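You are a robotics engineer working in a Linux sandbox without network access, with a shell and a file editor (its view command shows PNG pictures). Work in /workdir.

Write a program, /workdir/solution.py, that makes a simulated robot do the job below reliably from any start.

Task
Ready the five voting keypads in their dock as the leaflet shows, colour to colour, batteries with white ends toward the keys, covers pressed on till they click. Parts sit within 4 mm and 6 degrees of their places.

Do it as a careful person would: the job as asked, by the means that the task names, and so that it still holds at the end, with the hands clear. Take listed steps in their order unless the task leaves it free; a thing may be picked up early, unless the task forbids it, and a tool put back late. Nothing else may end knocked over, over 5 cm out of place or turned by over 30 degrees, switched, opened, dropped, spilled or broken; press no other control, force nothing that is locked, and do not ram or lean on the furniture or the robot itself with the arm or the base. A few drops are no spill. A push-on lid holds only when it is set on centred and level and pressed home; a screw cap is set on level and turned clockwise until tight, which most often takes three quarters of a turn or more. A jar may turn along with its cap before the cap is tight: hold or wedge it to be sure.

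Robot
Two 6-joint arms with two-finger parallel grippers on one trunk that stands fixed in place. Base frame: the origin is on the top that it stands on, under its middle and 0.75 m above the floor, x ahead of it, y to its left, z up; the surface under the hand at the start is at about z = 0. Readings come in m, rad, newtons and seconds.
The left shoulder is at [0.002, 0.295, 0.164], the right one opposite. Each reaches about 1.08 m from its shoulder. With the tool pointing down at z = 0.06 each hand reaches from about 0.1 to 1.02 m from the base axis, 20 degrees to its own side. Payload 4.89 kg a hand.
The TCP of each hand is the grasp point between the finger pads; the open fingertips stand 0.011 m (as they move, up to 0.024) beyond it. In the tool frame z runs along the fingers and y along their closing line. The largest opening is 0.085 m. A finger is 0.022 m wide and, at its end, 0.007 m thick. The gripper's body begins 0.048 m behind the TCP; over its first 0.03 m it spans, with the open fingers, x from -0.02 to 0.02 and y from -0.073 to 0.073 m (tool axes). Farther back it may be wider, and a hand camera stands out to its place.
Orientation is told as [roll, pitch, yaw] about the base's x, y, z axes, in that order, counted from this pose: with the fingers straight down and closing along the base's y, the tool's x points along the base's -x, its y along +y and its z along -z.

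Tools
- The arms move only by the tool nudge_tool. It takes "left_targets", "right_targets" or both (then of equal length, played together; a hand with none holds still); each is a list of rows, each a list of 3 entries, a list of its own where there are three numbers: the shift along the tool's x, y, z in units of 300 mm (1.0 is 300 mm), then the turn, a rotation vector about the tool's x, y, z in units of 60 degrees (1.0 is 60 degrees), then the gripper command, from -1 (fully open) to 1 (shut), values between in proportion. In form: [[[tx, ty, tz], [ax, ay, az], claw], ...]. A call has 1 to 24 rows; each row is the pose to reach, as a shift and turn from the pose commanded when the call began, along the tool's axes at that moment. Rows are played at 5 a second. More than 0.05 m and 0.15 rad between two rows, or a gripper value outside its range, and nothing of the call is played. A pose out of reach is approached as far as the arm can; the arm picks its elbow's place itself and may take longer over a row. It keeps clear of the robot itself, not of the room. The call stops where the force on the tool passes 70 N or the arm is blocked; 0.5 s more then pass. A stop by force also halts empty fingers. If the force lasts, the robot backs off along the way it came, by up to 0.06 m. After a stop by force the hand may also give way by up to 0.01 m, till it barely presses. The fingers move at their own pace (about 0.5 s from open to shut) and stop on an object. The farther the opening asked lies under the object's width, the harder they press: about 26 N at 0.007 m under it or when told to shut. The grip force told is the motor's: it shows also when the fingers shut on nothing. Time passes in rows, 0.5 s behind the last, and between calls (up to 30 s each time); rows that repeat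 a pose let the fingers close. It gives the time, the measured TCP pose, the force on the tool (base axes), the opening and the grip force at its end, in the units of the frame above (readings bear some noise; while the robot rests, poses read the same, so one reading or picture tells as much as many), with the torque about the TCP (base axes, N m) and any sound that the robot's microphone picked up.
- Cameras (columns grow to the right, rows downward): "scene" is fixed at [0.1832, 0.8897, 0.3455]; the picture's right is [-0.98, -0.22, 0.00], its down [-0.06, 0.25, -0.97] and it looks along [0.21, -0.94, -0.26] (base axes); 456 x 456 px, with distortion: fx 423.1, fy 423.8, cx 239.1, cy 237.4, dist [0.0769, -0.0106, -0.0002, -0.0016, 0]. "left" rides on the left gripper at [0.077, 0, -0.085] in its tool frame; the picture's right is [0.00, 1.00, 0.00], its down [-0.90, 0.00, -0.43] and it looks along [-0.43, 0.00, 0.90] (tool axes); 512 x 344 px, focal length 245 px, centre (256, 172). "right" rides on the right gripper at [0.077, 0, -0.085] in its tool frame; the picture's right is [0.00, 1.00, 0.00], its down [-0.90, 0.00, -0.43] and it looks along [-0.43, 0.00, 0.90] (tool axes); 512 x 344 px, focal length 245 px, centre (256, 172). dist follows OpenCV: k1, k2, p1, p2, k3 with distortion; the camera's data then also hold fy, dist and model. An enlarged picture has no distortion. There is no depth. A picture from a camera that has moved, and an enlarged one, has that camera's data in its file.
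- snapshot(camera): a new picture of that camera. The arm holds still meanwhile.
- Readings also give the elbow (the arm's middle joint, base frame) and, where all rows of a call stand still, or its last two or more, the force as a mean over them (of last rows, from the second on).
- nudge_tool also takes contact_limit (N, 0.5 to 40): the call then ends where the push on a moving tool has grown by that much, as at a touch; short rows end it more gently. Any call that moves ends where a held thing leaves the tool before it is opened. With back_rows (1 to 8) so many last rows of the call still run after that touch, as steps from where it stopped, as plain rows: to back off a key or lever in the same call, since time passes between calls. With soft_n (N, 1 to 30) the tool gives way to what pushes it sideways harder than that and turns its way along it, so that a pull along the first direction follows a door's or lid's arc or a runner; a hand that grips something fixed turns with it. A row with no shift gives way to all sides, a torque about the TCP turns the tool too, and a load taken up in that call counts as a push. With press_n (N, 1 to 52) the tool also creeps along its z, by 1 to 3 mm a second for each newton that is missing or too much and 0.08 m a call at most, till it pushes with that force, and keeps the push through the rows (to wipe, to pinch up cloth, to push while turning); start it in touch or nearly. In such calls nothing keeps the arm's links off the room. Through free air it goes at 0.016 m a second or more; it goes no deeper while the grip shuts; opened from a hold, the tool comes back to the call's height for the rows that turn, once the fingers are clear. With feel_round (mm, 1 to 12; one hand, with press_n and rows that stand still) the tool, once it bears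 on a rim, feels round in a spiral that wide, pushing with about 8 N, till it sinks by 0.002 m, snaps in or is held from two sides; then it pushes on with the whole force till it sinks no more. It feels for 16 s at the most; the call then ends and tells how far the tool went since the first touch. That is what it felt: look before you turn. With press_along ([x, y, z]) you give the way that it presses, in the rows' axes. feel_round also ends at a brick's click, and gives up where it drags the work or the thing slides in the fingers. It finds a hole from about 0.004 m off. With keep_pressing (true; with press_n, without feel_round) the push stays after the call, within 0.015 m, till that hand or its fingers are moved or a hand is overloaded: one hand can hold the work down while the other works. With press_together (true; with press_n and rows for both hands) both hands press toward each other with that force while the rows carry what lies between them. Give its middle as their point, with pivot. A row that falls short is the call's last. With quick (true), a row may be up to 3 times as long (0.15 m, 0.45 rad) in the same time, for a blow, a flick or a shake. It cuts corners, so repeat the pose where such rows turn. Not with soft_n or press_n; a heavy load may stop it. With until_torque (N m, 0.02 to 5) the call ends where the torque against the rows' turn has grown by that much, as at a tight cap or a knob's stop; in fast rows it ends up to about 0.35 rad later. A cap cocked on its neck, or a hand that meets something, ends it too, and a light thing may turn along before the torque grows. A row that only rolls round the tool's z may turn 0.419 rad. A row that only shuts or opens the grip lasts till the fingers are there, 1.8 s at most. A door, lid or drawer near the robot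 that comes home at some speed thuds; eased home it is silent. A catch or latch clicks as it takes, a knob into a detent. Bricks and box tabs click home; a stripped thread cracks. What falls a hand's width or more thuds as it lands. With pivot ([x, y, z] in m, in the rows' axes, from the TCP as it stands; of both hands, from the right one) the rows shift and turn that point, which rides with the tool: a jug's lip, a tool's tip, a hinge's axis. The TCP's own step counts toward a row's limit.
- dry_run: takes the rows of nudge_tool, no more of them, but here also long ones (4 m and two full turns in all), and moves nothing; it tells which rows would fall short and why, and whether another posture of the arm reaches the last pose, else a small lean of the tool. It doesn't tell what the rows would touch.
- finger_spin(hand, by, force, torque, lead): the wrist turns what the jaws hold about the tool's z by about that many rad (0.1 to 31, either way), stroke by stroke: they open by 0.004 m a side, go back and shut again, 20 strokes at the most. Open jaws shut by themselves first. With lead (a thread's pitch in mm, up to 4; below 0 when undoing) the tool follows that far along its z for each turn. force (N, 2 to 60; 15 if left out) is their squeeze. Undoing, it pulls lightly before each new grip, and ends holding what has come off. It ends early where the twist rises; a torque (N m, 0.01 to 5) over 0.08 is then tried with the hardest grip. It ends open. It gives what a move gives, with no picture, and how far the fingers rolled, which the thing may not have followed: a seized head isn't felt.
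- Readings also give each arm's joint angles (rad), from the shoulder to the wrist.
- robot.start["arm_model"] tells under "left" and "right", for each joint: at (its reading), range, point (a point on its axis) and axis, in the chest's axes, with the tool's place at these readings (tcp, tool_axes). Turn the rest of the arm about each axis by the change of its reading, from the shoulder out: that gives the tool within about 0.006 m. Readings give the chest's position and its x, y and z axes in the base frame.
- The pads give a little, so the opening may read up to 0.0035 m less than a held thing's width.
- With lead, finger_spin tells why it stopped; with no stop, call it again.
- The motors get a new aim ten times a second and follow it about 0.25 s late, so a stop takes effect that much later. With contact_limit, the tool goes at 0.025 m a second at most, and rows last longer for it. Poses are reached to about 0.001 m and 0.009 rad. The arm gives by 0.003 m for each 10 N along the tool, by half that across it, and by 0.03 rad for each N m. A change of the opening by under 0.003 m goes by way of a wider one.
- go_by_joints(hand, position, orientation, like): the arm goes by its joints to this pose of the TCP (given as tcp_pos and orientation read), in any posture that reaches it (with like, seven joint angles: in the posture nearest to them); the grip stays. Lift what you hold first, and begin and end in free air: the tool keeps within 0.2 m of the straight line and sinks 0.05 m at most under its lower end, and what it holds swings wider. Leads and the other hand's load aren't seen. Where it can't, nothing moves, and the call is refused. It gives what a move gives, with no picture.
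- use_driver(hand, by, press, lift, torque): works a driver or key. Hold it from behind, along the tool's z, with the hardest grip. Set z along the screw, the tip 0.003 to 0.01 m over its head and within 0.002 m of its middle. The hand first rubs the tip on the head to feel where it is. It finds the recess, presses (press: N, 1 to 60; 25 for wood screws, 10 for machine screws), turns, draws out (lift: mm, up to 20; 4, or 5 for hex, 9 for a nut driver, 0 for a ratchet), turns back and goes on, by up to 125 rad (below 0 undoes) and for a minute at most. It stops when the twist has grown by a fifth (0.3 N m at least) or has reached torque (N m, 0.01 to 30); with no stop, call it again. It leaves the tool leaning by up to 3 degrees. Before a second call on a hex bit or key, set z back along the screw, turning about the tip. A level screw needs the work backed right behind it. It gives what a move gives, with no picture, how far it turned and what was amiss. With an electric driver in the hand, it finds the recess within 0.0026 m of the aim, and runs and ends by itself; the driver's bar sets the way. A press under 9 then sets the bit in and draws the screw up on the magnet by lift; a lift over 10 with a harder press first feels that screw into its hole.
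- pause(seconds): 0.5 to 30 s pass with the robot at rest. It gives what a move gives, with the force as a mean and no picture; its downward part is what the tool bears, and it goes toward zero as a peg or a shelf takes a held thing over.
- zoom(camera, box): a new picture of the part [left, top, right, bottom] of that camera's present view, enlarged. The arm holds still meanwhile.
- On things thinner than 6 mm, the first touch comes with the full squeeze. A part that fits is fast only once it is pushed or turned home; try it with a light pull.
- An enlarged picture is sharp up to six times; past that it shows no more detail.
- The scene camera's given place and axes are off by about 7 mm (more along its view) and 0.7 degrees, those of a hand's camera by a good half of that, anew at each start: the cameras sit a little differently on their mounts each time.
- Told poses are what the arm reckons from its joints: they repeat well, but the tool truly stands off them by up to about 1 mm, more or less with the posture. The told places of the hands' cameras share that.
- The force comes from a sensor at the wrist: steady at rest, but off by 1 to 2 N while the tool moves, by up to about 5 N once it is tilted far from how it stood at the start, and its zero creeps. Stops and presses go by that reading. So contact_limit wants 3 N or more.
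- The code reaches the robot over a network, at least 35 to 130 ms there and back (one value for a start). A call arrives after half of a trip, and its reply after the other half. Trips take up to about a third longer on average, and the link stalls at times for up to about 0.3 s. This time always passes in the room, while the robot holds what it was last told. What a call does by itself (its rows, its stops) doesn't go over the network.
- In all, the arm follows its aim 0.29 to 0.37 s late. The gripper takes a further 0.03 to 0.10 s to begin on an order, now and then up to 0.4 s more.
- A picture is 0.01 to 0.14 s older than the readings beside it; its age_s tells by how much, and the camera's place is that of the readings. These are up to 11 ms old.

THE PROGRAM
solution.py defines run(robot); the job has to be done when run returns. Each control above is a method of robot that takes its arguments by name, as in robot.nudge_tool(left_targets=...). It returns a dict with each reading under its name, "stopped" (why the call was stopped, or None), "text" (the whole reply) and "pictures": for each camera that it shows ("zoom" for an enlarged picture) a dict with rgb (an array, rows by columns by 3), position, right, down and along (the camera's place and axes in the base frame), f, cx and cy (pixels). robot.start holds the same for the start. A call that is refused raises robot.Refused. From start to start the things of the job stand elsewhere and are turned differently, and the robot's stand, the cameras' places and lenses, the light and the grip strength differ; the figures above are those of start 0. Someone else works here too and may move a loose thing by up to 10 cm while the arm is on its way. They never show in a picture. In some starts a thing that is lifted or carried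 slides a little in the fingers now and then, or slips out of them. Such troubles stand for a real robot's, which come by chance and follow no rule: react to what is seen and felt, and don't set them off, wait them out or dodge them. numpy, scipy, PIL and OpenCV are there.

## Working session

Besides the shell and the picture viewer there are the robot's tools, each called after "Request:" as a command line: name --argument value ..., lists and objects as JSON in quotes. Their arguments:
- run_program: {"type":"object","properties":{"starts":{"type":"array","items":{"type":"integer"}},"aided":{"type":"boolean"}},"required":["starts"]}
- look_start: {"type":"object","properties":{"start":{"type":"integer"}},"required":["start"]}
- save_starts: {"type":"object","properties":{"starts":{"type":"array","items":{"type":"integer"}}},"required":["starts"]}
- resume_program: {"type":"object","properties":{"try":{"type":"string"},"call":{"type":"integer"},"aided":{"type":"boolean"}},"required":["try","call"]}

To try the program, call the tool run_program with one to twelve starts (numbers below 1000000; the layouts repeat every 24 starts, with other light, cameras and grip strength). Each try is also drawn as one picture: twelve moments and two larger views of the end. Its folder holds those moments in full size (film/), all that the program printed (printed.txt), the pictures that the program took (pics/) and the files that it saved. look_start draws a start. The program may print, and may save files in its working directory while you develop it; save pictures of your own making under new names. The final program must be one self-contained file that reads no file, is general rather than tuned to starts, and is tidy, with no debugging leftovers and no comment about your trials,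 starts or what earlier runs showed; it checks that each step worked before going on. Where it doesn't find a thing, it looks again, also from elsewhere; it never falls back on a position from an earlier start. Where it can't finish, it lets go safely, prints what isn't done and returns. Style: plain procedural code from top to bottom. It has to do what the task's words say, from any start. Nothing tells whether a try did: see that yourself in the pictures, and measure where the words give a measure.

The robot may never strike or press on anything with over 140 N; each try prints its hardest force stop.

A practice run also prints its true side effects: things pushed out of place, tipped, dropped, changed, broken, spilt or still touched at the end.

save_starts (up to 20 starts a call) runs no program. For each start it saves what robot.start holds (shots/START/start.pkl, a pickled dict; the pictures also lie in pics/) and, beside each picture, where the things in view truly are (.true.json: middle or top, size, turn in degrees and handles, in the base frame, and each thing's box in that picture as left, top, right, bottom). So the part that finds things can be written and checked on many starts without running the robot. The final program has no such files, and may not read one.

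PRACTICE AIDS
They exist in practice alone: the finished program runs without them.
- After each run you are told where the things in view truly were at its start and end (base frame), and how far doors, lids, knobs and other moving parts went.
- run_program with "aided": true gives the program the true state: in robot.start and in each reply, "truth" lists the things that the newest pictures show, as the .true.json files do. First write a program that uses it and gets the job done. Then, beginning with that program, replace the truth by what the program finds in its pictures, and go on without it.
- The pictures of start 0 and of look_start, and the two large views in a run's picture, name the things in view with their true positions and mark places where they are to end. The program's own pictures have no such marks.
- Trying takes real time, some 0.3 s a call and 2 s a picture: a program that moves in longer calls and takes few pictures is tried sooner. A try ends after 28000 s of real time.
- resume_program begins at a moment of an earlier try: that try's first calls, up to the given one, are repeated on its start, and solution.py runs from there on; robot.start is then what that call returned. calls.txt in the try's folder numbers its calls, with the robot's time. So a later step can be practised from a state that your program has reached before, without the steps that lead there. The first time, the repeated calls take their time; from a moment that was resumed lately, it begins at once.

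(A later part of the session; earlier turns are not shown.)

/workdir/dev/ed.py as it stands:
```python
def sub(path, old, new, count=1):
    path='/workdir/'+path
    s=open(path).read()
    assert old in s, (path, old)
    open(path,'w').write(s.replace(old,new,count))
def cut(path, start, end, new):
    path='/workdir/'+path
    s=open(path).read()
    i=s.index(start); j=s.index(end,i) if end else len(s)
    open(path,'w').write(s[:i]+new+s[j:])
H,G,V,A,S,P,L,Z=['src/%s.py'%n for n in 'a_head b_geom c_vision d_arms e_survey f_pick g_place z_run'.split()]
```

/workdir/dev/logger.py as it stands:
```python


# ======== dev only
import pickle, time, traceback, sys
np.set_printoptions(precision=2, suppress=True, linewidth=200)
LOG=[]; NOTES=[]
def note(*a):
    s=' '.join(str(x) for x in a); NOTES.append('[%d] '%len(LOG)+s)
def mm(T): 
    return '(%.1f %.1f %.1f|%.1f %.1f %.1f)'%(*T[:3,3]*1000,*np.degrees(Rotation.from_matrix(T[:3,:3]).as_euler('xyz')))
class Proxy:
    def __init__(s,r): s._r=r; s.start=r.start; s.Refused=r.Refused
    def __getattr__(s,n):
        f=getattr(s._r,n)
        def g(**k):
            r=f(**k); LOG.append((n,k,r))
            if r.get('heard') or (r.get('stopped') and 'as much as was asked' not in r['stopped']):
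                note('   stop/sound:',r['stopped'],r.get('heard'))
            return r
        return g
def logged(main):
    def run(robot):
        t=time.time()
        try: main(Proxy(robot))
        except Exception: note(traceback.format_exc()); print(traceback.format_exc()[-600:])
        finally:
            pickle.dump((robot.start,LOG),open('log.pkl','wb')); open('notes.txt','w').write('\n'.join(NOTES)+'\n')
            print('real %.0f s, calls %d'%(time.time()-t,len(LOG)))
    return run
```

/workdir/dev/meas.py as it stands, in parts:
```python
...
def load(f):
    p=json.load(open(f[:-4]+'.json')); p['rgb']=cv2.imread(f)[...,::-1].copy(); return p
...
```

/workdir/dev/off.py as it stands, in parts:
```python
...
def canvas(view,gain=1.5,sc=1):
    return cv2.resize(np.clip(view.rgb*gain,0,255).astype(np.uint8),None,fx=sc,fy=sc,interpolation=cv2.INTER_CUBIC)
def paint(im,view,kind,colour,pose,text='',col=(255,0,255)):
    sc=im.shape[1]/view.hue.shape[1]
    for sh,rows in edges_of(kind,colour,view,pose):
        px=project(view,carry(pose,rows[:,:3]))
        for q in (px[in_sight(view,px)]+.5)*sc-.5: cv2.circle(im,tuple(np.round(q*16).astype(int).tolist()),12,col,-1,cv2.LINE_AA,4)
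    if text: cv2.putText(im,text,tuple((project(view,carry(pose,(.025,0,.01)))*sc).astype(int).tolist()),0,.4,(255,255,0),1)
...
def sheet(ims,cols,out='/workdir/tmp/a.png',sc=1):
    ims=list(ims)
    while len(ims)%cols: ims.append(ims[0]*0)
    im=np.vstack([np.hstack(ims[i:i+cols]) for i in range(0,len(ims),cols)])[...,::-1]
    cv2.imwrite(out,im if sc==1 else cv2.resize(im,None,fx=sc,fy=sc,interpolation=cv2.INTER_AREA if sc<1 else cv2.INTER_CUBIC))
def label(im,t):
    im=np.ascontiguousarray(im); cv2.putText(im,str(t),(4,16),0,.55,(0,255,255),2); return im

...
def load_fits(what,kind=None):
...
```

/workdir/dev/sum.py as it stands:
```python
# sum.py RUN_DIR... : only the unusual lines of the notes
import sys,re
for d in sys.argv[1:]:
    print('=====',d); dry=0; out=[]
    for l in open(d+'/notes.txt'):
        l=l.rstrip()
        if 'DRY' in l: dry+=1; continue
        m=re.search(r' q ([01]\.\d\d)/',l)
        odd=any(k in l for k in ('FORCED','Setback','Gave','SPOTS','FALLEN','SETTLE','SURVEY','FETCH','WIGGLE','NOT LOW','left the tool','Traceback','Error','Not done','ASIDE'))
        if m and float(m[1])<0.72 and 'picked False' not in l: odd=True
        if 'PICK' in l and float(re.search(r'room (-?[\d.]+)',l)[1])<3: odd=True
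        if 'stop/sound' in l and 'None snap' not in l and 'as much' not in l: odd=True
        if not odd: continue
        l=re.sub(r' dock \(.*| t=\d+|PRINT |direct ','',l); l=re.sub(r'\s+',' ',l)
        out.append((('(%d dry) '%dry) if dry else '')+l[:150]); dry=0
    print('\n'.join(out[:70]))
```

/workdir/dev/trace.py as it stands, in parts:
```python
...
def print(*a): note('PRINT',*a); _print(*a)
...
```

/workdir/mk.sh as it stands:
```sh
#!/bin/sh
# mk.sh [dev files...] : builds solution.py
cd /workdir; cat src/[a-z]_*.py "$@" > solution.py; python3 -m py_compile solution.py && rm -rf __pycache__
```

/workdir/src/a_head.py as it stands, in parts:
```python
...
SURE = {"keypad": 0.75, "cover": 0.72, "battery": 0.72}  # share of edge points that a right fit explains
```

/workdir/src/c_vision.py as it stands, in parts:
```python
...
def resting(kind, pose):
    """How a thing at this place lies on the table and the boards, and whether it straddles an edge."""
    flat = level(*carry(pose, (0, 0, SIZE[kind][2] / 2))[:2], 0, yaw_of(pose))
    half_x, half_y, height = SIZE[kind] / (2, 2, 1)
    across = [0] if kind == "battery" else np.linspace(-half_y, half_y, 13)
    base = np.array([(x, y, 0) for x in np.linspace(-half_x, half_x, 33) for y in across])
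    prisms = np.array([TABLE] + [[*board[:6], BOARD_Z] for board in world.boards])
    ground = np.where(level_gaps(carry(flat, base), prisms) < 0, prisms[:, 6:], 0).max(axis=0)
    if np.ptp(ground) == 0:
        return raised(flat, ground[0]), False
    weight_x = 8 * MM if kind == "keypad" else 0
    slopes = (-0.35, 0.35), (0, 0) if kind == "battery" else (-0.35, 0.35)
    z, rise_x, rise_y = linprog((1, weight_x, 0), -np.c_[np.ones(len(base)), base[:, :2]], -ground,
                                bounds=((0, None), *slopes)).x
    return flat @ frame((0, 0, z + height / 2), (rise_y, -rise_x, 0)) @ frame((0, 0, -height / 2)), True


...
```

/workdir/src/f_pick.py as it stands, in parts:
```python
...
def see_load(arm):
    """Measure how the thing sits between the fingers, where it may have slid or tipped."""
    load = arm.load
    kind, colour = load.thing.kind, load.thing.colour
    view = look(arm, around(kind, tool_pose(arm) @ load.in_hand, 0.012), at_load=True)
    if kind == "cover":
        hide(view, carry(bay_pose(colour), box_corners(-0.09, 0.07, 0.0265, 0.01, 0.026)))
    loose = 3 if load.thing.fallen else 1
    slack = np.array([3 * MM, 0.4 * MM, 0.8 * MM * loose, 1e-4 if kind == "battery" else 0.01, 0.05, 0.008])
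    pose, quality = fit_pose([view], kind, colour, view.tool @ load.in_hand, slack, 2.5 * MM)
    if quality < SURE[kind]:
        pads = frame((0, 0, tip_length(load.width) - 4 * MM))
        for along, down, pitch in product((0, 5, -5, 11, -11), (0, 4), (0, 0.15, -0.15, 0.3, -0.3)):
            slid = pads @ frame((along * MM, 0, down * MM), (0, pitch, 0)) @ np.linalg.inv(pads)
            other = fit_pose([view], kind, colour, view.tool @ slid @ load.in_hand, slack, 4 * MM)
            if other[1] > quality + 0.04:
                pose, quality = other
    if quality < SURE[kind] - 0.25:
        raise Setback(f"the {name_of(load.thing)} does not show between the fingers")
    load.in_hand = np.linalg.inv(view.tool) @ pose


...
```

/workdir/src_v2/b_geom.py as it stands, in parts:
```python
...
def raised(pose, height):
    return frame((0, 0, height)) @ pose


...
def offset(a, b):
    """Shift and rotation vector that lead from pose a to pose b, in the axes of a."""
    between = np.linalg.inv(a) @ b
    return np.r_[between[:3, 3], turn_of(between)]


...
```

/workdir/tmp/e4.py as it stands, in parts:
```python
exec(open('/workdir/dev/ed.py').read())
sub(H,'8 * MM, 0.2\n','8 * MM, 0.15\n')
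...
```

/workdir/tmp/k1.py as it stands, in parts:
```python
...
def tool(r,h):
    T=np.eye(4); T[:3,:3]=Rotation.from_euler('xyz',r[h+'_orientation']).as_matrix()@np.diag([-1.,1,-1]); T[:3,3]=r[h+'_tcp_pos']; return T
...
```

View /workdir/tmp/a.png

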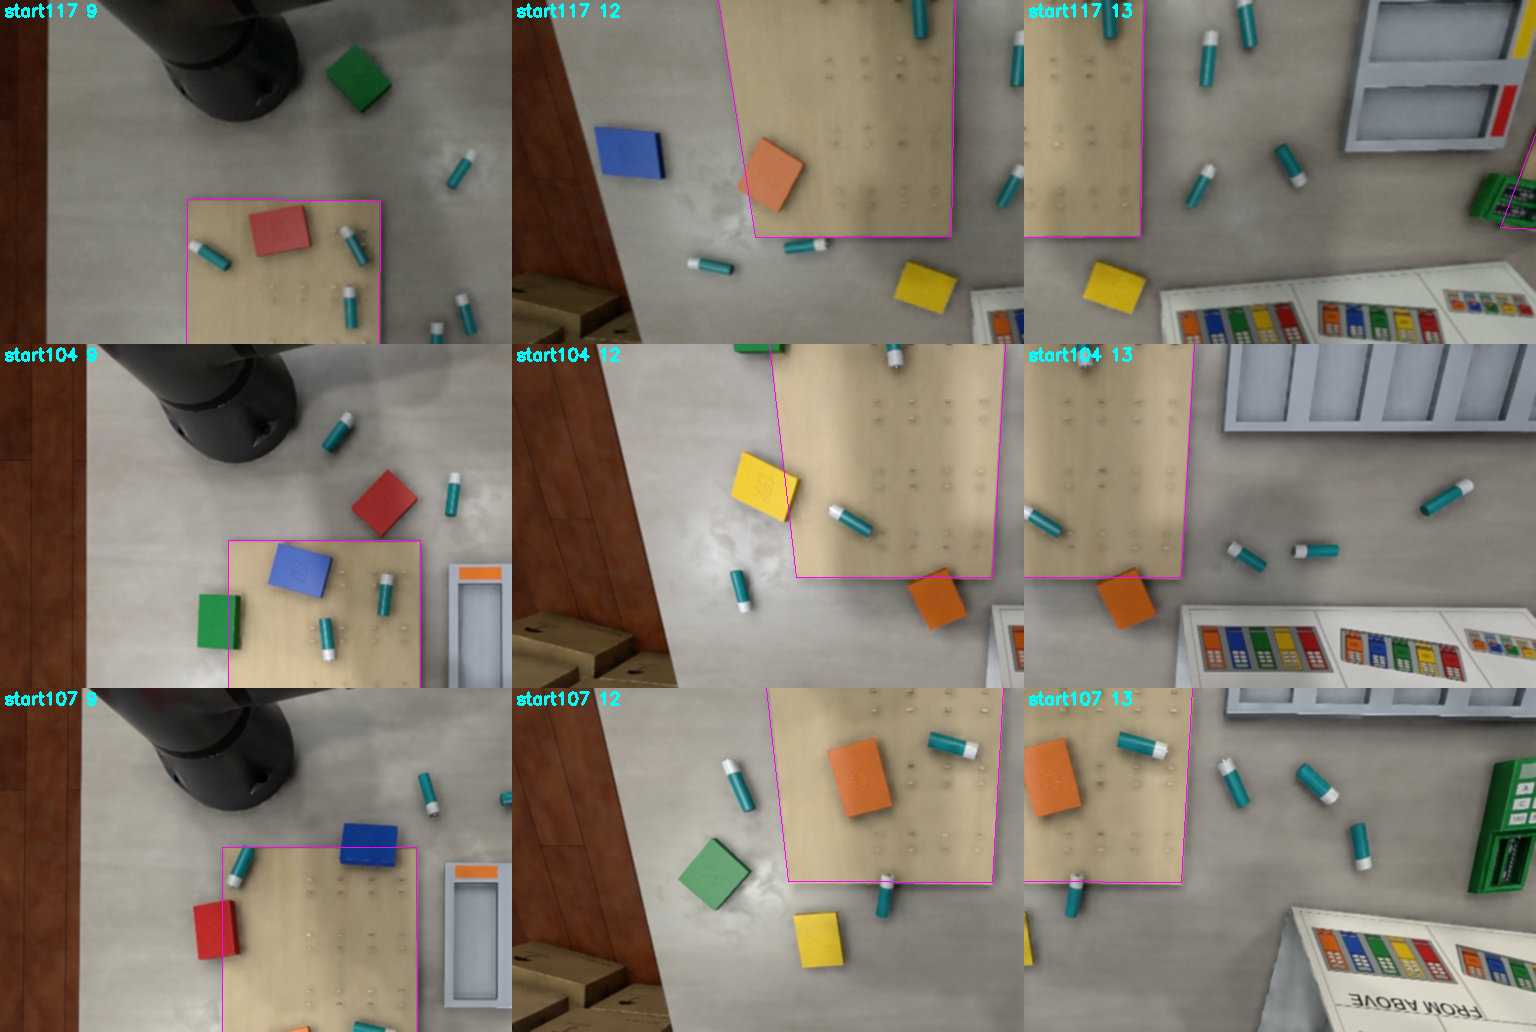

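```bash
cd /workdir; cat > tmp/e5.py <<'E'
exec(open('/workdir/dev/ed.py').read())
sub(V,'''    if np.ptp(ground) == 0:
        return raised(flat, ground[0]), False
''','''    if ground[(abs(base[:, :2]) <= (0.4 * half_x, 0.4 * half_y)).all(axis=1)].min() == ground.max():
        return raised(flat, ground.max()), False
''')
sub(V,'and whether it straddles an edge.','and whether it may be tipped over an edge.')
E
python3 tmp/e5.py; cat tmp/t7.py tmp/t8.py; (OMP_NUM_THREADS=1 timeout 570 python3 tmp/t7.py battery > tmp/o0.txt 2>&1 & OMP_NUM_THREADS=1 timeout 570 python3 tmp/t7.py keypad > tmp/o1.txt 2>&1; wait); tail -n 25 tmp/o0.txt tmp/o1.txt
```

```text
exec(open('/workdir/dev/off.py').read())
# in-hand fits with the present code
import collections,copy
res=collections.defaultdict(list); ims=[]
world.seats=[]
for r,v,t in load_fits('load',sys.argv[1] if len(sys.argv)>1 else None):
    arm=SimpleNamespace(load=copy.deepcopy(r['load']))
    look=lambda *a,**k:v; tool_pose=lambda a:v.tool
    QS=[]; fp=fit_pose
    def fit_pose(*a,**k):
        x=fp(*a,**k); QS.append(x[1]); return x
    try: see_load(arm)
    except Setback as e: print(e)
    fit_pose=fp
    o=offset(r['load'].in_hand,arm.load.in_hand)*1000; old=offset(r['load'].in_hand,r['result'])*1000
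    res[t.kind].append([max(QS),*o,*old])
    if len(QS)>1 or abs(o[2])>1.5 or abs(o[4])>40 or abs(o[0])>1.5 or abs(old[4])>60:
        print(r['tag'],t.kind,'fallen'*t.fallen,'q %.2f>%.2f/%d'%(QS[0],max(QS),len(QS)),o[[0,2,4]].round(1),'old',old[[0,2,4]].round(1))
        im=canvas(v,115/v.rgb.mean()); paint(im,v,t.kind,t.colour,v.tool@r['load'].in_hand,col=(255,255,0)); paint(im,v,t.kind,t.colour,v.tool@arm.load.in_hand); ims.append(label(im,r['tag']))
for k,a in res.items():
    a=np.array(a); print(k,len(a),'q %.3f'%a[:,0].mean(),'median',np.median(a[:,1:7],0),'mad',np.median(abs(a[:,1:7]-np.median(a[:,1:7],0)),0),'\n   old median',np.median(a[:,7:],0),'mad',np.median(abs(a[:,7:]-np.median(a[:,7:],0)),0))
if ims: sheet(ims[:16],4,sc=0.85)
exec(open('/workdir/dev/off.py').read())
# in-hand fits with simulated slips (the prior is moved the other way)
import collections,copy
res=collections.defaultdict(list)
kind=sys.argv[1]; every=int(sys.argv[2])
for n,(r,v,t) in enumerate(load_fits('load',kind)):
    if n%every: continue
    look=lambda *a,**k:v; tool_pose=lambda a:v.tool
    ref=None
    for name,(dx,dz,dp) in dict(none=(0,0,0),down=(0,3.5,0),down2=(0,2,0),along=(3,0,0),back=(-3,0,0),tip=(0,1,0.12),tip2=(0,1,-0.12)).items():
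        arm=SimpleNamespace(load=copy.deepcopy(r['load']))
        pads = frame((0, 0, tip_length(arm.load.width) - 4 * MM))
        if ref is not None: arm.load.in_hand=pads@frame((-dx*MM,0,-dz*MM),(0,-dp,0))@np.linalg.inv(pads)@ref
        QS=[]; fp=fit_pose
        def fit_pose(*a,**k):
            x=fp(*a,**k); QS.append(x[1]); return x
        try: see_load(arm)
        except Setback as e: print(e)
        fit_pose=fp
        o=offset(r['load'].in_hand if ref is None else ref,arm.load.in_hand)*1000
        if ref is None: ref=arm.load.in_hand
        res[name].append([QS[0],max(QS),len(QS)>1,*abs(o[[0,2,4]])])
        if abs(o[0])>1.5 or abs(o[2])>1.5 or abs(o[4])>50: res[name+' bad'].append(r['tag'])
for k,a in res.items():
    if 'bad' in k: print(k,len(a),a[:8]); continue
    a=np.array(a); print(k,len(a),'mean',a.mean(0).round(2),'max',a[:,3:].max(0).round(1))
==> tmp/o0.txt <==
73:133 battery  q 1.00>1.00/1 [  1.   -0.3 -52.7] old [  0.9  -0.3 -51. ]
81:261 battery fallen q 0.67>0.71/51 [ 0.1 -0.1 -0.9] old [ 0.4 -0.5  8.8]
100:212 battery  q 0.82>0.82/1 [ -0.5   0.9 -48.5] old [ -0.6   1.1 -65.4]
102:216 battery  q 0.72>0.72/1 [ -1.3   1.9 -48.5] old [ -1.3   1.9 -55.2]
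102:323 battery  q 0.68>0.92/51 [   0.8   -0.4 -254.5] old [   1.    -0.4 -276.2]
103:195 battery  q 0.85>0.85/1 [ -1.3   2.  -35.8] old [ -1.2   1.9 -37.3]
104:331 battery fallen q 1.00>1.00/1 [  0.5  -0.1 -70.5] old [  0.5  -0.1 -69.9]
107:151 battery  q 0.65>0.90/51 [ -3.4  -0.2 -97.7] old [  -2.1   -0.4 -251.9]
109:463 battery  q 0.74>0.74/1 [0.2 0.1 6.6] old [  -2.5    3.4 -182.3]
113:174 battery  q 1.00>1.00/1 [  0.6  -0.7 -46.7] old [  0.6  -0.7 -48.8]
113:216 battery  q 0.41>0.88/51 [-3.9 -1.1  9.9] old [-3.9 -1.1 10.8]
113:233 battery  q 1.00>1.00/1 [-1.  -0.9 46.1] old [-1.  -0.9 47.4]
113:291 battery  q 0.81>0.81/1 [ -3.2  -0.2 -21.9] old [ -3.1  -0.4 -24.9]
116:169 battery  q 1.00>1.00/1 [  0.9  -0.4 -44.9] old [  0.8  -0.4 -43.6]
117:289 battery  q 0.28>1.00/51 [-4.1 -0.5  3.7] old [-4.1 -0.5  5. ]
117:393 battery fallen q 0.93>0.93/1 [-0.7  0.4 61.7] old [-0.7  0.3 63.2]
battery 149 q 0.949 median [-0.023 -0.046  0.062 -0.    -1.711  0.222] mad [ 0.316  0.111  0.338  0.    12.53   2.79 ] 
   old median [-0.042 -0.049  0.031 -0.    -2.65   0.287] mad [ 0.353  0.113  0.355  0.    13.036  2.938]

==> tmp/o1.txt <==
81:156 keypad  q 0.24>0.74/51 [   5.7   -6.9 -289.5] old [   5.7   -6.9 -289.6]
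103:80 keypad  q 0.97>0.97/1 [-0.2 -4.4  4.7] old [-0.2 -4.4  4.7]
103:121 keypad  q 0.46>0.97/51 [-0.1 -5.1 10.4] old [-0.1 -5.1 10.4]
116:118 keypad  q 0.96>0.96/1 [-0.1 -4.2 -0. ] old [-0.1 -4.2 -0. ]
117:108 keypad  q 0.97>0.97/1 [-0.2 -3.8 15.1] old [-0.2 -3.8 15.2]
keypad 74 q 0.956 median [ 0.013 -0.005 -0.264  0.868 -4.105  0.031] mad [0.128 0.117 0.163 3.13  2.426 1.594] 
   old median [ 0.013 -0.007 -0.265  0.826 -4.101  0.034] mad [0.13  0.119 0.165 3.109 2.399 1.635]
```

```bash
cd /workdir; cat > tmp/e6.py <<'E'
exec(open('/workdir/dev/ed.py').read())
cut(H,'SURE = ',None,'')
sub(P,'''    if quality < SURE[kind]:''','''    if quality < 0.85:''')
sub(P,'''    if quality < SURE[kind] - 0.25:''','''    if quality < 0.47:''')
E
python3 tmp/e6.py; (OMP_NUM_THREADS=1 timeout 570 python3 tmp/t8.py battery 5 > tmp/o0.txt 2>&1 & OMP_NUM_THREADS=1 timeout 570 python3 tmp/t8.py cover 3 > tmp/o1.txt 2>&1; wait); tail -n 25 tmp/o0.txt tmp/o1.txt
```

```text
==> tmp/o0.txt <==
none 30 mean [ 0.94  0.97  0.13  0.55  0.45 17.12] max [ 4.1  2.7 85.8]
none bad 3 ['73:133', '81:548', '117:289']
down 30 mean [ 0.92  0.94  0.1   1.57  1.64 56.41] max [ 2.7  3.1 95.3]
down bad 24 ['73:133', '73:232', '95:136', '95:229', '81:186', '81:376', '81:548', '100:236']
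down2 30 mean [ 0.96  0.96  0.07  0.79  0.81 28.08] max [ 1.5  1.7 59.9]
along 30 mean [0.94 0.96 0.07 0.13 0.14 6.22] max [ 0.6  0.5 20.1]
back 30 mean [0.94 0.97 0.17 0.16 0.14 6.27] max [ 0.7  0.7 30.1]
tip 30 mean [ 0.94  0.96  0.13  0.35  0.34 13.76] max [ 1.4  1.4 61.5]
tip2 30 mean [ 0.96  0.96  0.07  0.81  0.83 33.01] max [ 1.6  1.7 70.4]
tip2 bad 7 ['74:393', '74:548', '81:186', '81:376', '109:417', '116:282', '99:176']
tip bad 1 ['74:548']
down2 bad 6 ['81:186', '81:376', '81:548', '107:357', '99:176', '99:270']

==> tmp/o1.txt <==
none 25 mean [0.97 0.97 0.04 0.24 0.29 7.02] max [ 0.6  0.8 32.6]
down 25 mean [0.8  0.97 0.32 0.07 0.08 1.06] max [0.4 0.2 9.5]
down2 25 mean [0.97 0.97 0.04 0.03 0.04 0.39] max [0.1 0.1 1.3]
along 25 mean [0.95 0.97 0.16 0.16 0.08 2.98] max [ 3.7  1.8 68.7]
back 25 mean [0.97 0.97 0.04 0.01 0.01 0.19] max [0.  0.  1.1]
tip 25 mean [0.85 0.98 0.24 0.03 0.02 0.68] max [0.3 0.1 8.5]
tip2 25 mean [0.96 0.97 0.04 0.01 0.02 0.57] max [0.  0.  1.8]
along bad 1 ['74:751']
```

```bash
cd /workdir; ./mk.sh; python3 -m pyflakes solution.py 2>&1 | head; awk 'length>120{print FILENAME": "FNR": "length}' src/*.py; cat > dev/names.py <<'E'
# crude lint: names used but never defined, and top-level names never used
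import ast,builtins,sys
t=ast.parse(open('/workdir/solution.py').read())
defs=set(dir(builtins)); uses={}; top=set()
for n in ast.walk(t):
    if isinstance(n,(ast.FunctionDef,ast.ClassDef)): defs.add(n.name)
    elif isinstance(n,ast.arg): defs.add(n.arg)
    elif isinstance(n,ast.alias): defs.add(n.asname or n.name); top.add(n.asname or n.name)
    elif isinstance(n,ast.ExceptHandler) and n.name: defs.add(n.name)
    elif isinstance(n,ast.Name):
        if isinstance(n.ctx,ast.Store): defs.add(n.id)
        else: uses[n.id]=uses.get(n.id,0)+1
for n in t.body:
    if isinstance(n,(ast.FunctionDef,ast.ClassDef)): top.add(n.name)
    if isinstance(n,ast.Assign): top|={m.id for x in n.targets for m in ast.walk(x) if isinstance(m,ast.Name)}
print('undefined',sorted(set(uses)-defs)); print('unused',sorted(top-set(uses)))
for f in ast.walk(t):
    if isinstance(f,ast.FunctionDef):
        st={m.id for m in ast.walk(f) if isinstance(m,ast.Name) and isinstance(m.ctx,ast.Store)}|{a.arg for a in f.args.args}
        ld={m.id for m in ast.walk(f) if isinstance(m,ast.Name) and isinstance(m.ctx,ast.Load)}
        if st-ld-{'_'}: print('unused local',f.name,st-ld-{'_'})
        if st&top: print('shadows',f.name,st&top)
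E
python3 dev/names.py; ./mk.sh dev/logger.py dev/trace.py
```

```text
python3.13: No module named pyflakes
src/c_vision.py: 120: 125
src/c_vision.py: 214: 122
src/c_vision.py: 330: 125
src/d_arms.py: 124: 123
src/e_survey.py: 184: 121
src/f_pick.py: 19: 121
undefined []
unused ['run', 'wrap']
shadows match_edges {'line', 'rise'}
shadows robust_gaps {'matches'}
shadows fit_pose {'matches'}
shadows fit_resting {'rise'}
shadows fit_camera {'matches'}
```

Request:
run_program --starts '[125,133,141]'

```text
start 125: the program ran to its end; ended at 707 s after 443 calls; force stops 0; side effects: none; picture: runs/019_start125/film.png
truly, at the start (base frame, m): keypad dock middle [0.34, 0.07, 0.009], turned -90.0 degrees; voting keypad middle [0.454, 0.369, 0.021], turned -84.0 degrees; voting keypad middle [0.254, 0.409, 0.021], turned -103.0 degrees; voting keypad middle [0.635, 0.358, 0.018], turned -24.0 degrees; voting keypad middle [0.337, 0.358, 0.021], turned -88.0 degrees; voting keypad middle [0.173, 0.194, 0.013], turned -78.0 degrees; battery middle [0.532, -0.132, 0.007], turned -175.0 degrees; battery middle [0.652, -0.284, 0.007], turned -169.0 degrees; battery cover middle [0.403, -0.326, 0.013], turned -14.0 degrees; battery middle [0.319, -0.299, 0.015], turned 24.0 degrees; battery middle [0.524, 0.123, 0.007], turned -158.0 degrees; battery cover middle [0.315, -0.454, 0.005], turned -98.0 degrees; battery middle [0.492, -0.072, 0.007], turned 80.0 degrees; battery middle [0.39, -0.444, 0.007], turned 59.0 degrees; battery cover middle [0.153, -0.211, 0.005], turned -81.0 degrees; battery middle [0.216, 0.003, 0.007], turned -68.0 degrees
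truly, at the end (base frame, m): keypad dock middle [0.34, 0.07, 0.009], turned -90.0 degrees; voting keypad middle [0.348, 0.218, 0.021], turned 0.0 degrees; voting keypad middle [0.348, 0.144, 0.021], turned 0.0 degrees; voting keypad middle [0.348, 0.07, 0.021], turned 0.0 degrees; voting keypad middle [0.347, -0.005, 0.021], turned 0.0 degrees; voting keypad middle [0.348, -0.078, 0.021], turned 0.0 degrees; battery cover middle [0.314, 0.218, 0.029], turned -180.0 degrees; battery middle [0.313, -0.014, 0.02], turned 0.0 degrees; battery middle [0.314, -0.068, 0.02], turned 0.0 degrees; battery cover middle [0.314, 0.07, 0.029], turned -180.0 degrees; battery cover middle [0.313, -0.005, 0.029], turned 180.0 degrees; battery middle [0.313, 0.005, 0.02], turned 0.0 degrees; battery middle [0.314, 0.08, 0.02], turned 0.0 degrees; battery cover middle [0.314, -0.078, 0.029], turned -180.0 degrees; battery board middle [0.408, -0.26, 0.006], turned -90.0 degrees; keypad board middle [0.409, 0.361, 0.004], turned -88.0 degrees
All five keypads are ready in their dock.
real 931 s, calls 443

start 133: the program ran to its end; ended at 808 s after 512 calls; force stops 0; side effects: none; picture: runs/019_start133/film.png
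truly, at the start (base frame, m): keypad dock middle [0.35, 0.075, 0.009], turned -89.0 degrees; voting keypad middle [0.561, 0.337, 0.021], turned -95.0 degrees; voting keypad middle [0.224, 0.412, 0.02], turned 80.0 degrees; voting keypad middle [0.522, 0.15, 0.013], turned -105.0 degrees; voting keypad middle [0.159, 0.204, 0.013], turned 61.0 degrees; voting keypad middle [0.361, 0.351, 0.021], turned -142.0 degrees; battery middle [0.579, -0.008, 0.007], turned -172.0 degrees; battery middle [0.381, -0.215, 0.015], turned 103.0 degrees; battery cover middle [0.227, -0.404, 0.005], turned 164.0 degrees; battery middle [0.22, -0.293, 0.013], turned -170.0 degrees; battery middle [0.584, -0.166, 0.015], turned 77.0 degrees; battery cover middle [0.57, -0.297, 0.013], turned 96.0 degrees; battery middle [0.538, -0.09, 0.007], turned -106.0 degrees; battery middle [0.2, -0.197, 0.007], turned 123.0 degrees; battery cover middle [0.408, -0.334, 0.013], turned -90.0 degrees; battery middle [0.487, -0.185, 0.015], turned 140.0 degrees
truly, at the end (base frame, m): keypad dock middle [0.35, 0.075, 0.009], turned -89.0 degrees; voting keypad middle [0.355, 0.223, 0.021], turned 1.0 degrees; voting keypad middle [0.356, 0.149, 0.021], turned 1.0 degrees; voting keypad middle [0.358, 0.075, 0.021], turned 1.0 degrees; voting keypad middle [0.359, 0.001, 0.021], turned 1.0 degrees; voting keypad middle [0.359, -0.073, 0.021], turned 1.0 degrees; battery middle [0.325, -0.009, 0.02], turned 1.0 degrees; battery middle [0.321, 0.213, 0.02], turned 0.0 degrees; battery cover middle [0.321, 0.222, 0.029], turned 1.0 degrees; battery cover middle [0.322, 0.148, 0.029], turned 1.0 degrees; battery middle [0.321, 0.232, 0.02], turned 0.0 degrees; battery cover middle [0.324, 0.074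, 0.029], turned -179.0 degrees; battery middle [0.322, 0.139, 0.02], turned 1.0 degrees; battery cover middle [0.325, 0.001, 0.029], turned 1.0 degrees; battery middle [0.325, -0.064, 0.02], turned 1.0 degrees; battery cover middle [0.325, -0.073, 0.029], turned -179.0 degrees
Setback: the battery slipped out.
Setback: the battery slipped out.
All five keypads are ready in their dock.
real 1105 s, calls 512

start 141: the program ran to its end; ended at 854 s after 497 calls; force stops 0; side effects: none; picture: runs/019_start141/film.png
truly, at the start (base frame, m): keypad dock middle [0.306, 0.056, 0.009], turned -179.0 degrees; voting keypad middle [0.479, 0.264, 0.021], turned -93.0 degrees; voting keypad middle [0.22, 0.314, 0.021], turned -4.0 degrees; voting keypad middle [0.553, 0.205, 0.021], turned 79.0 degrees; voting keypad middle [0.335, 0.271, 0.021], turned -93.0 degrees; voting keypad middle [0.407, 0.267, 0.021], turned -93.0 degrees; battery middle [0.366, -0.142, 0.007], turned -164.0 degrees; battery middle [0.401, -0.178, 0.007], turned 177.0 degrees; battery cover middle [0.269, -0.362, 0.013], turned 101.0 degrees; battery middle [0.507, -0.078, 0.007], turned 37.0 degrees; battery cover middle [0.65, -0.276, 0.005], turned 69.0 degrees; battery middle [0.596, -0.417, 0.007], turned 97.0 degrees; battery middle [0.528, -0.178, 0.007], turned 154.0 degrees; battery middle [0.286, -0.274, 0.015], turned -151.0 degrees; battery middle [0.297, -0.444, 0.015], turned -124.0 degrees; battery cover middle [0.49, -0.599, 0.005], turned 84.0 degrees
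truly, at the end (base frame, m): keypad dock middle [0.306, 0.056, 0.009], turned -179.0 degrees; voting keypad middle [0.453, 0.05, 0.021], turned -89.0 degrees; voting keypad middle [0.38, 0.05, 0.021], turned -89.0 degrees; voting keypad middle [0.306, 0.048, 0.021], turned -89.0 degrees; voting keypad middle [0.232, 0.048, 0.021], turned -89.0 degrees; voting keypad middle [0.157, 0.048, 0.021], turned -89.0 degrees; battery cover middle [0.453, 0.084, 0.029], turned -90.0 degrees; battery cover middle [0.38, 0.084, 0.029], turned -90.0 degrees; battery middle [0.315, 0.082, 0.02], turned -90.0 degrees; battery cover middle [0.305, 0.082, 0.029], turned -89.0 degrees; battery cover middle [0.232, 0.082, 0.029], turned -90.0 degrees; battery middle [0.296, 0.082, 0.02], turned -89.0 degrees; battery cover middle [0.157, 0.082, 0.029], turned 91.0 degrees; keypad board middle [0.407, 0.267, 0.004], turned -93.0 degrees; keypad leaflet middle [0.734, -0.002, 0.133], turned -85.0 degrees
All five keypads are ready in their dock.
real 1198 s, calls 497
```

```bash
cd /workdir; python3 dev/sum.py runs/019_start*; grep -h -E "STOCK|CAL" runs/019_start*/notes.txt | cut -c1-160
```

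```text
===== runs/019_start125
[318] PICK battery -> ('orange', -1) right cost 8.7 room 6.0 FETCH (531.4 -132.1 -0.0|-0.0 0.0 -173.5) grip (0.0 -9.5 23.6|180.0 0.0 -90.0)
[324] ASIDE
(1 dry) [422] PICK blue cover -> ('blue', 0) left cost 5.1 room 2.8 (187.1 -348.5 -0.5|0.0 -0.1 69.3) grip (10.0 0.0 23.4|180.0 0.0 -0.0)
[425] PICK blue cover -> ('blue', 0) left cost 8.1 room 1.7 (188.1 -346.9 0.6|0.0 -0.1 68.7) grip (10.0 0.0 23.4|180.0 0.0 -0.0)
[436] inhand [-0.33 0.39 -0.24 1.08 9.11 -1.08] q 0.64/51
===== runs/019_start133
(2 dry) [130] PICK yellow keypad -> ('yellow', 0) right cost 8.4 room 7.0 FETCH (228.0 412.3 8.0|-11.2 -1.7 79.7) grip (12.0 -4.2 32.6|168.5 0.0 180.0)
(1 dry) [132] PICK yellow keypad -> ('yellow', 0) right cost 10.2 room 7.0 FETCH (228.0 412.3 8.0|-11.2 -1.7 79.7) grip (12.0 -4.2 32.6|-168.5 0.0 0.0)
(1 dry) [134] PICK yellow keypad -> ('yellow', 0) right cost 12.2 room 7.0 FETCH (228.0 412.3 8.0|-11.2 -1.7 79.7) grip (22.0 -4.2 32.6|168.5 0.0 180.0)
[143] ASIDE
[256] stop/sound: stopped in row 13 (right hand): the held thing left the tool; the commanded pose is now the measured one None
[256] Setback: the battery slipped out.
[259] SPOTS battery teal [[458.67 -10.95 20. ]
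[263] FALLEN battery teal ('(459.8 -15.5 0.1|-0.0 0.6 -112.8)', '0.98') q 1.00/60
[341] stop/sound: stopped in row 18 (right hand): the held thing left the tool; the commanded pose is now the measured one None
[341] Setback: the battery slipped out.
[344] SPOTS battery teal [[391.72 4.63 20. ]
[348] FALLEN battery teal ('(395.2 3.6 33.6|0.0 -0.5 -2.3)', '0.98') q 0.98/60
[459] PICK red cover -> ('red', 0) left cost 8.7 room 7.0 FETCH (225.2 -404.2 -0.0|-0.0 -0.0 163.5) grip (0.0 0.0 20.2|180.0 0.0 -90.0)
(1 dry) [466] PICK red cover -> ('red', 0) left cost 9.3 room 7.0 FETCH (225.2 -404.2 -0.0|-0.0 -0.0 163.5) grip (0.0 0.0 20.2|180.0 0.0 90.0)
(1 dry) [469] PICK red cover -> ('red', 0) left cost 11.4 room 7.0 FETCH (225.2 -404.2 -0.0|-0.0 -0.0 163.5) grip (0.0 7.5 20.2|180.0 0.0 -90.0)
(1 dry) [471] PICK red cover -> ('red', 0) left cost 11.4 room 7.0 FETCH (225.2 -404.2 -0.0|-0.0 -0.0 163.5) grip (0.0 -7.5 20.2|180.0 0.0 -90.0)
[479] ASIDE
===== runs/019_start141
[98] WIGGLE 0.0015 [ 0.19 -0.36 8.4 ] [-1.4 0.1 3.7] tipz 20.2
[117] WIGGLE 0.0015 [ 0.3 -0.28 9. ] [-1.6 0.3 3.8] tipz 19.1
(7 dry) [350] PICK battery -> ('orange', -1) right cost 8.8 room 4.5 FETCH (595.6 -417.8 -0.0|0.0 -0.0 98.7) grip (0.0 -9.5 23.6|180.0 0.0 -90.0)
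[357] ASIDE
(1 dry) [486] WIGGLE 0.0015 [-0.59 0.6 0.17] [-0.2 0.3 4.1] tipz 32.7
[487] WIGGLE 0.0025 [-0.28 -0.1 0.14] [-0.7 0.2 3.6] tipz 32.6
[487] NOT LOWERED
[31] CAL right [-4.15 -0.8  -2.49 -1.25 12.4  -2.67] (340.4 69.2 -0.8|-0.0 0.3 -0.0)
[53] CAL left [ 1.    4.93  0.04 -1.49 -2.92 12.96] (340.1 70.0 -1.0|0.1 0.1 -0.6)
[62] STOCK missing [] dock (340.1 70.0 -1.0|0.1 0.1 -0.6)
[31] CAL right [-2.1   0.17 -4.62 -5.93  1.18  6.45] (349.8 74.4 -0.7|-0.1 0.3 0.7)
[53] CAL left [-1.05 -3.19  4.46  2.02  1.1  -4.19] (350.5 74.6 -0.9|-0.0 0.2 0.6)
[62] STOCK missing [] dock (350.5 74.6 -0.9|-0.0 0.2 0.6)
[29] CAL right [-1.1  -4.18 -5.17  0.06  5.87 -0.08] (305.6 55.5 -1.0|-0.1 0.1 -89.6)
[48] CAL left [  1.85   0.54  -0.    -1.43   3.98 -10.35] (304.9 56.2 -0.5|-0.1 0.3 -89.5)
[57] STOCK missing [] dock (304.9 56.2 -0.5|-0.1 0.3 -89.5)
```

View /workdir/runs/019_start133/film.png

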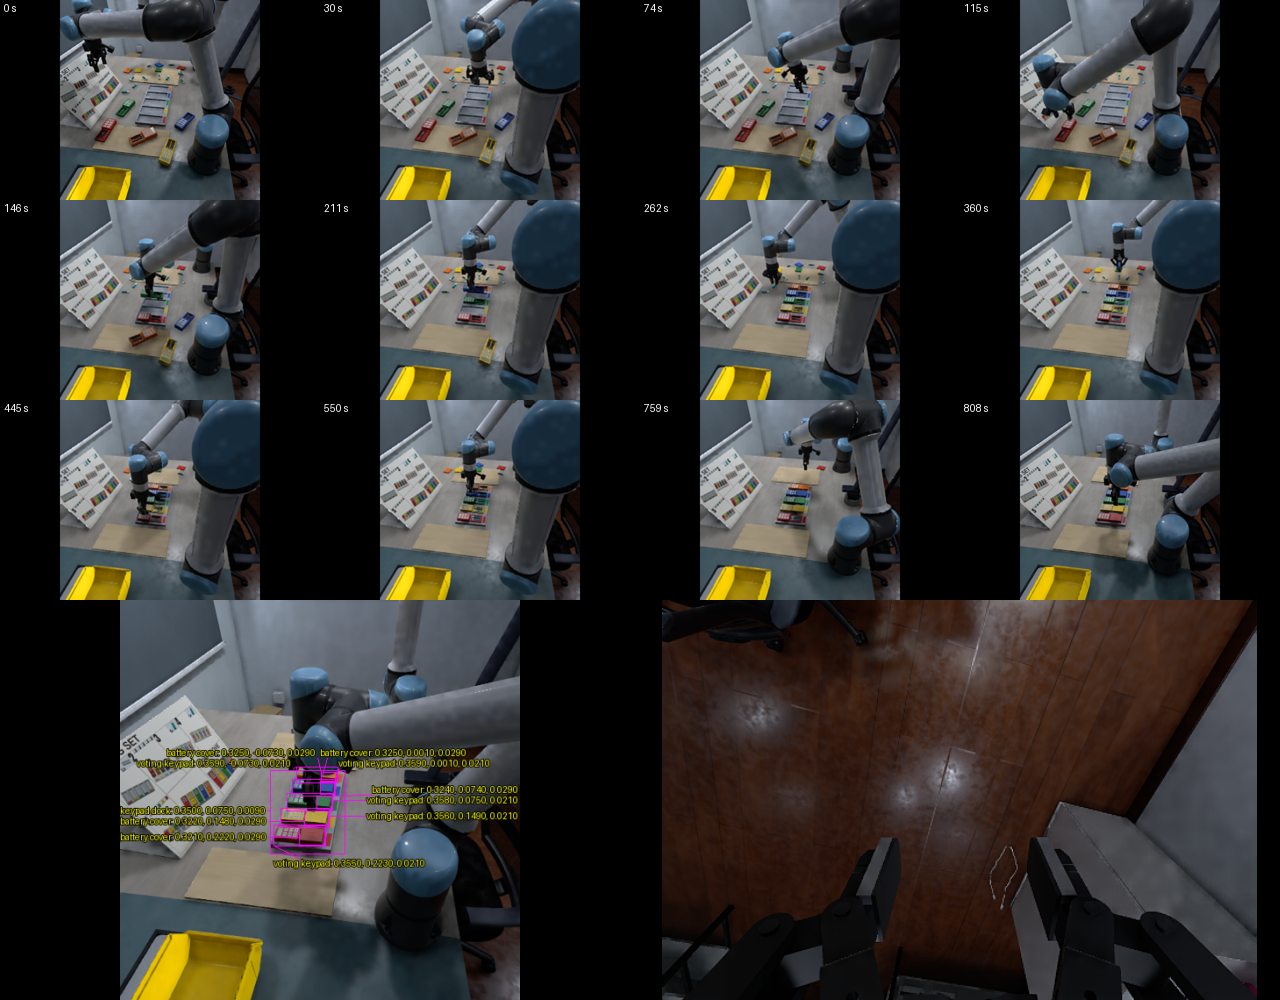

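```bash
cd /workdir; sed -n '/^\[47[0-9]\] PICK/,$p' runs/019_start141/notes.txt | cut -c1-190 | head -30; echo; sed -n '/^\[422\] PICK/,$p' runs/019_start125/notes.txt | cut -c1-190 | head -24; cat show.py
```

```text
[422] PICK blue cover -> ('blue', 0) left cost 5.1 room 2.8 direct  (187.1 -348.5 -0.5|0.0 -0.1 69.3) grip (10.0 0.0 23.4|180.0 0.0 -0.0) t=681
[425]   picked False [  1.9   -0.35   1.14   0.04  -0.95 -11.37] q 1.00/2 
[425] PICK blue cover -> ('blue', 0) left cost 8.1 room 1.7 direct  (188.1 -346.9 0.6|0.0 -0.1 68.7) grip (10.0 0.0 23.4|180.0 0.0 -0.0) t=685
[430]    felt [-0.16 -0.13  0.38] [0.  0.1 1. ] tipz 4.0  
[433]   picked True [ 0.01  0.02 -0.08  0.42 -0.09  0.3 ] q 1.00/2 w 50.1
[436]   inhand [-0.33  0.39 -0.24  1.08  9.11 -1.08] q 0.64/51
[437]   keypad [  0.93   0.69  -0.03   0.84   1.21 -10.84] q 1.00/1
[439]    stop/sound: stopped in row 5 (left hand): the force on the tool changed by as much as was asked; the commanded pose now lies on the row's line, as far along as the tool got snap
[439]    felt [ 0.05  0.1  -4.18] [0.  1.3 0.4] tipz 25.8 touch snap
[440]    press 16 [0.2 0.  0.3] [-3.3  4.7 15.9] tipz 25.5 
[443] PRINT All five keypads are ready in their dock.
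# show.py RUN_DIR cols scale call-indices|a:b
exec(open('/workdir/dev/off.py').read())
P=pics(sys.argv[1]); want=[]
for a in sys.argv[4:]:
    want+=list(range(*map(int,a.split(':')))) if ':' in a else [int(a)]
sheet([label(np.clip(p['rgb']*(125/p['rgb'].mean()),0,255).astype(np.uint8),i) for i,p in P if i in want or not want],int(sys.argv[2]),sc=float(sys.argv[3]))
```

```bash
cd /workdir; tail -n 24 runs/019_start141/notes.txt | cut -c1-200; python3 show.py runs/019_start141 3 1 474:497; cp tmp/a.png tmp/b.png; python3 show.py runs/019_start125 3 1 422:440
```

```text
[447]   picked False [ 0.  0.  0. -0. -0. -0.] q 0.95/1 
[447] PICK red cover -> ('red', 0) left cost 0.4 room 7.0 direct  (267.7 -363.7 7.4|0.0 -0.1 100.8) grip (0.0 0.0 25.2|180.0 0.0 180.0) t=768
[454]    felt [-0.3   0.55  0.18] [ 0.3 -0.9  1.1] tipz 15.9  
[457]   picked True [ 2.07 -1.    1.29 -0.38  2.81  0.98] q 1.00/2 w 50.0
[461]   inhand [ 0.31 -0.04 -0.02 -1.68 -7.56 -2.55] q 1.00/1
[462]   keypad [-1.23 -0.44  1.08 -0.43  0.27  0.08] q 0.99/1
[465]    stop/sound: stopped in row 5 (left hand): the force on the tool changed by as much as was asked; the commanded pose now lies on the row's line, as far along as the tool got snap
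[465]    felt [-0.16  0.16 -3.21] [ 1.6 -1.1  0.7] tipz 28.5 touch snap
[466]    press 16 [-0.1  0.3  0.1] [-2.8  1.  16.4] tipz 28.4 
[468] PICK green cover -> ('green', 0) left cost 2.6 room 7.0 direct  (83.8 -271.0 -0.3|0.0 -0.0 42.5) grip (10.0 0.0 23.4|180.0 0.0 -0.0) t=802
[474]    felt [0.37 0.11 0.11] [ 1.2 -0.7  0.8] tipz 6.2  
[477]   picked True [ 1.16 -0.22  0.98  0.42 -1.28 -3.09] q 1.00/2 w 50.0
[482]   inhand [  -4.21    0.03   -0.39    0.1  -129.03   -2.7 ] q 0.80/51
[483]   keypad [-1.49 -0.36  0.16 -1.68  0.49 -2.99] q 0.94/1
[485]    felt [ -1.68  -0.41 -12.54] [1.3 0.2 3.2] tipz 32.8 touch 
[486]    WIGGLE 0.0015 [-0.59  0.6   0.17] [-0.2  0.3  4.1] tipz 32.7 
[487]    WIGGLE 0.0025 [-0.28 -0.1   0.14] [-0.7  0.2  3.6] tipz 32.6 
[487]   NOT LOWERED
[490]   inhand [   4.71   -0.09   -1.38   -4.91 -109.31   -0.29] q 1.00/51
[491]   keypad [ 0.32  0.09  0.3  -0.89  0.44  0.51] q 0.94/1
[493]    stop/sound: stopped in row 5 (left hand): the force on the tool changed by as much as was asked; the commanded pose now lies on the row's line, as far along as the tool got snap
[493]    felt [-1.08 -0.13 -3.21] [1.6 0.4 0.4] tipz 23.7 touch snap
[494]    press 16 [ 0.03 -0.1   0.1 ] [-0.8 -1.3 14.8] tipz 23.6 
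[497] PRINT All five keypads are ready in their dock.
```

View /workdir/tmp/b.png

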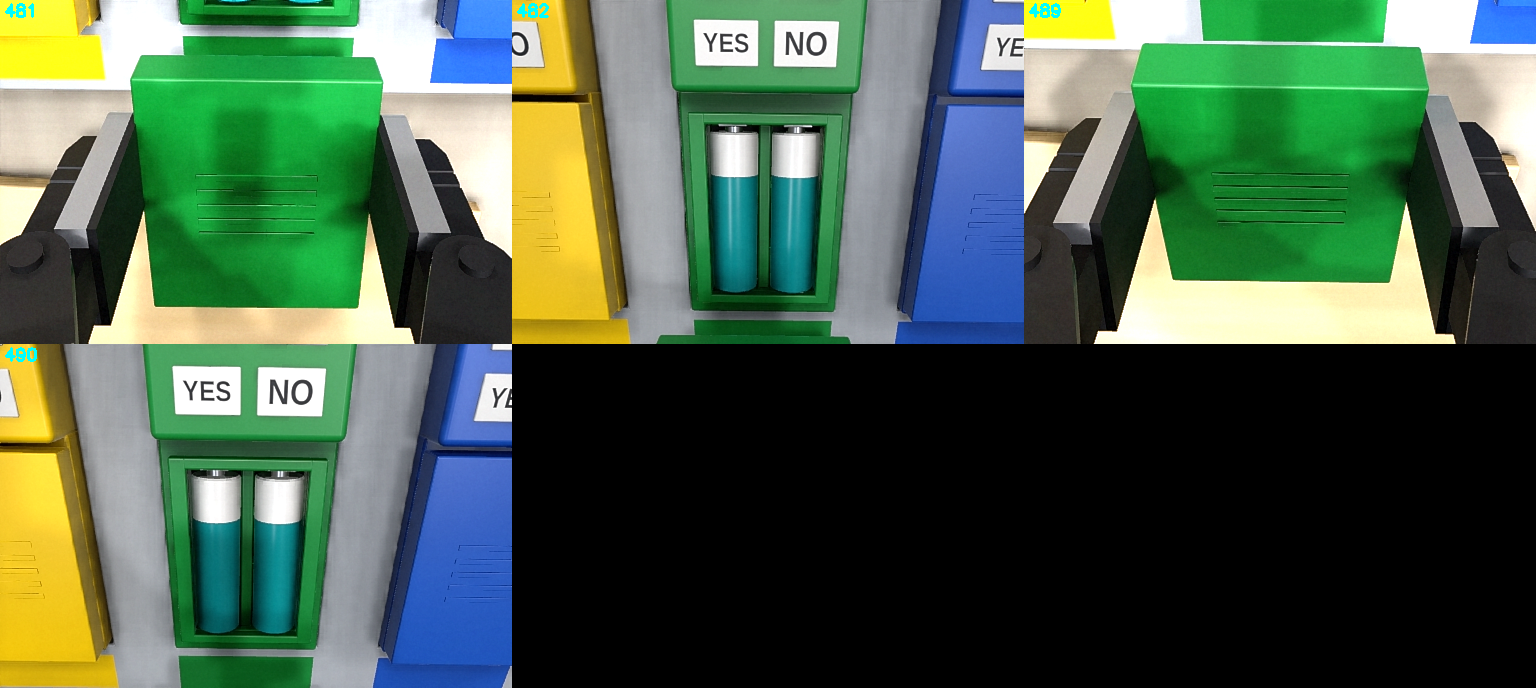

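```bash
cd /workdir; cat dev/fits.py; (OMP_NUM_THREADS=1 timeout 570 python3 dev/fits.py runs/019_start141 > tmp/o0.txt 2>&1 & OMP_NUM_THREADS=1 timeout 570 python3 dev/fits.py runs/019_start125 > tmp/o1.txt 2>&1; wait); cat tmp/o0.txt tmp/o1.txt; cat > tmp/t9.py <<'E'
exec(open('/workdir/dev/off.py').read())
import copy
ims=[]
for r,v,t in load_fits('load','cover'):
    if r['tag'] not in sys.argv[1:]: continue
    arm=SimpleNamespace(load=copy.deepcopy(r['load']))
    look=lambda *a,**k:v; tool_pose=lambda a:v.tool
    R=[]; fp=fit_pose
    def fit_pose(*a,**k):
        x=fp(*a,**k); R.append(x); return x
    see_load(arm); fit_pose=fp
    print(r['tag'],[(round(q,2),(offset(v.tool@r['load'].in_hand,p)*1000)[[0,2,4]].round(1).tolist()) for p,q in R[:1]+sorted(R,key=lambda x:-x[1])[:6]])
    for pose in (v.tool@r['load'].in_hand,R[0][0],v.tool@arm.load.in_hand):
        im=canvas(v,115/v.rgb.mean()); im[v.hidden>0]//=2; paint(im,v,t.kind,t.colour,pose); ims.append(label(im,r['tag']))
sheet(ims,3)
E
OMP_NUM_THREADS=1 timeout 200 python3 tmp/t9.py 141:481 125:435
```

```text
# fits.py RUN... : store the inputs and results of refit (hover) and see_load
exec(open('/workdir/dev/off.py').read()); exec(open('/workdir/dev/rep.py').read())
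import os,copy
for d in sys.argv[1:]:
    out='/workdir/fits/'+os.path.basename(d)+'.pkl'
    if os.path.exists(out): continue
    recs=[]
    def hook(G,R):
        last=[None]; look=G['look']; w=G['world']
        def lk(*a,**k): last[0]=look(*a,**k); return last[0]
        G['look']=lk
        def pack(v): return dict(pic=v.pic,vpose=v.pose,hidden=np.packbits(v.hidden),tool=v.tool,i=v.index,arm=v.arm.name,run=os.path.basename(d),boards=w.boards,dock=w.dock.copy(),things=copy.deepcopy(w.things))
        rf,sl=G['refit'],G['see_load']
        def rf2(view,thing):
            before=copy.deepcopy(thing); r=rf(view,thing)
            if sys._getframe(1).f_code.co_name=='pick': recs.append(dict(pack(view),what='hover',thing=before,result=r))
            return r
        def sl2(arm):
            before=copy.deepcopy(arm.load)
            try: sl(arm)
            finally: recs.append(dict(pack(last[0]),what='load',load=before,result=arm.load.in_hand))
        G['refit'],G['see_load']=rf2,sl2
    replay(d,None,hook)
    pickle.dump(recs,open(out,'wb')); print(d,len(recs),flush=True)
runs/019_start141 42
runs/019_start125 42
125:435 [(np.float64(0.64), [-0.3, -0.3, 9.5]), (np.float64(0.64), [-0.3, -0.3, 9.5]), (np.float64(0.56), [-0.3, -0.2, 9.1]), (np.float64(0.56), [-0.5, -0.5, 13.4]), (np.float64(0.56), [-0.3, -0.2, 9.1]), (np.float64(0.56), [-3.2, -0.1, -97.0]), (np.float64(0.56), [-3.5, -0.3, -100.9])]
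141:481 [(np.float64(0.72), [-0.4, -0.4, -2.8]), (np.float64(0.8), [-4.1, -0.3, -129.7]), (np.float64(0.8), [-4.3, -0.5, -127.2]), (np.float64(0.76), [-7.1, -3.9, -89.1]), (np.float64(0.72), [-0.4, -0.4, -2.8]), (np.float64(0.72), [-0.4, -0.4, -2.7]), (np.float64(0.72), [-0.4, -0.4, -2.5])]
```

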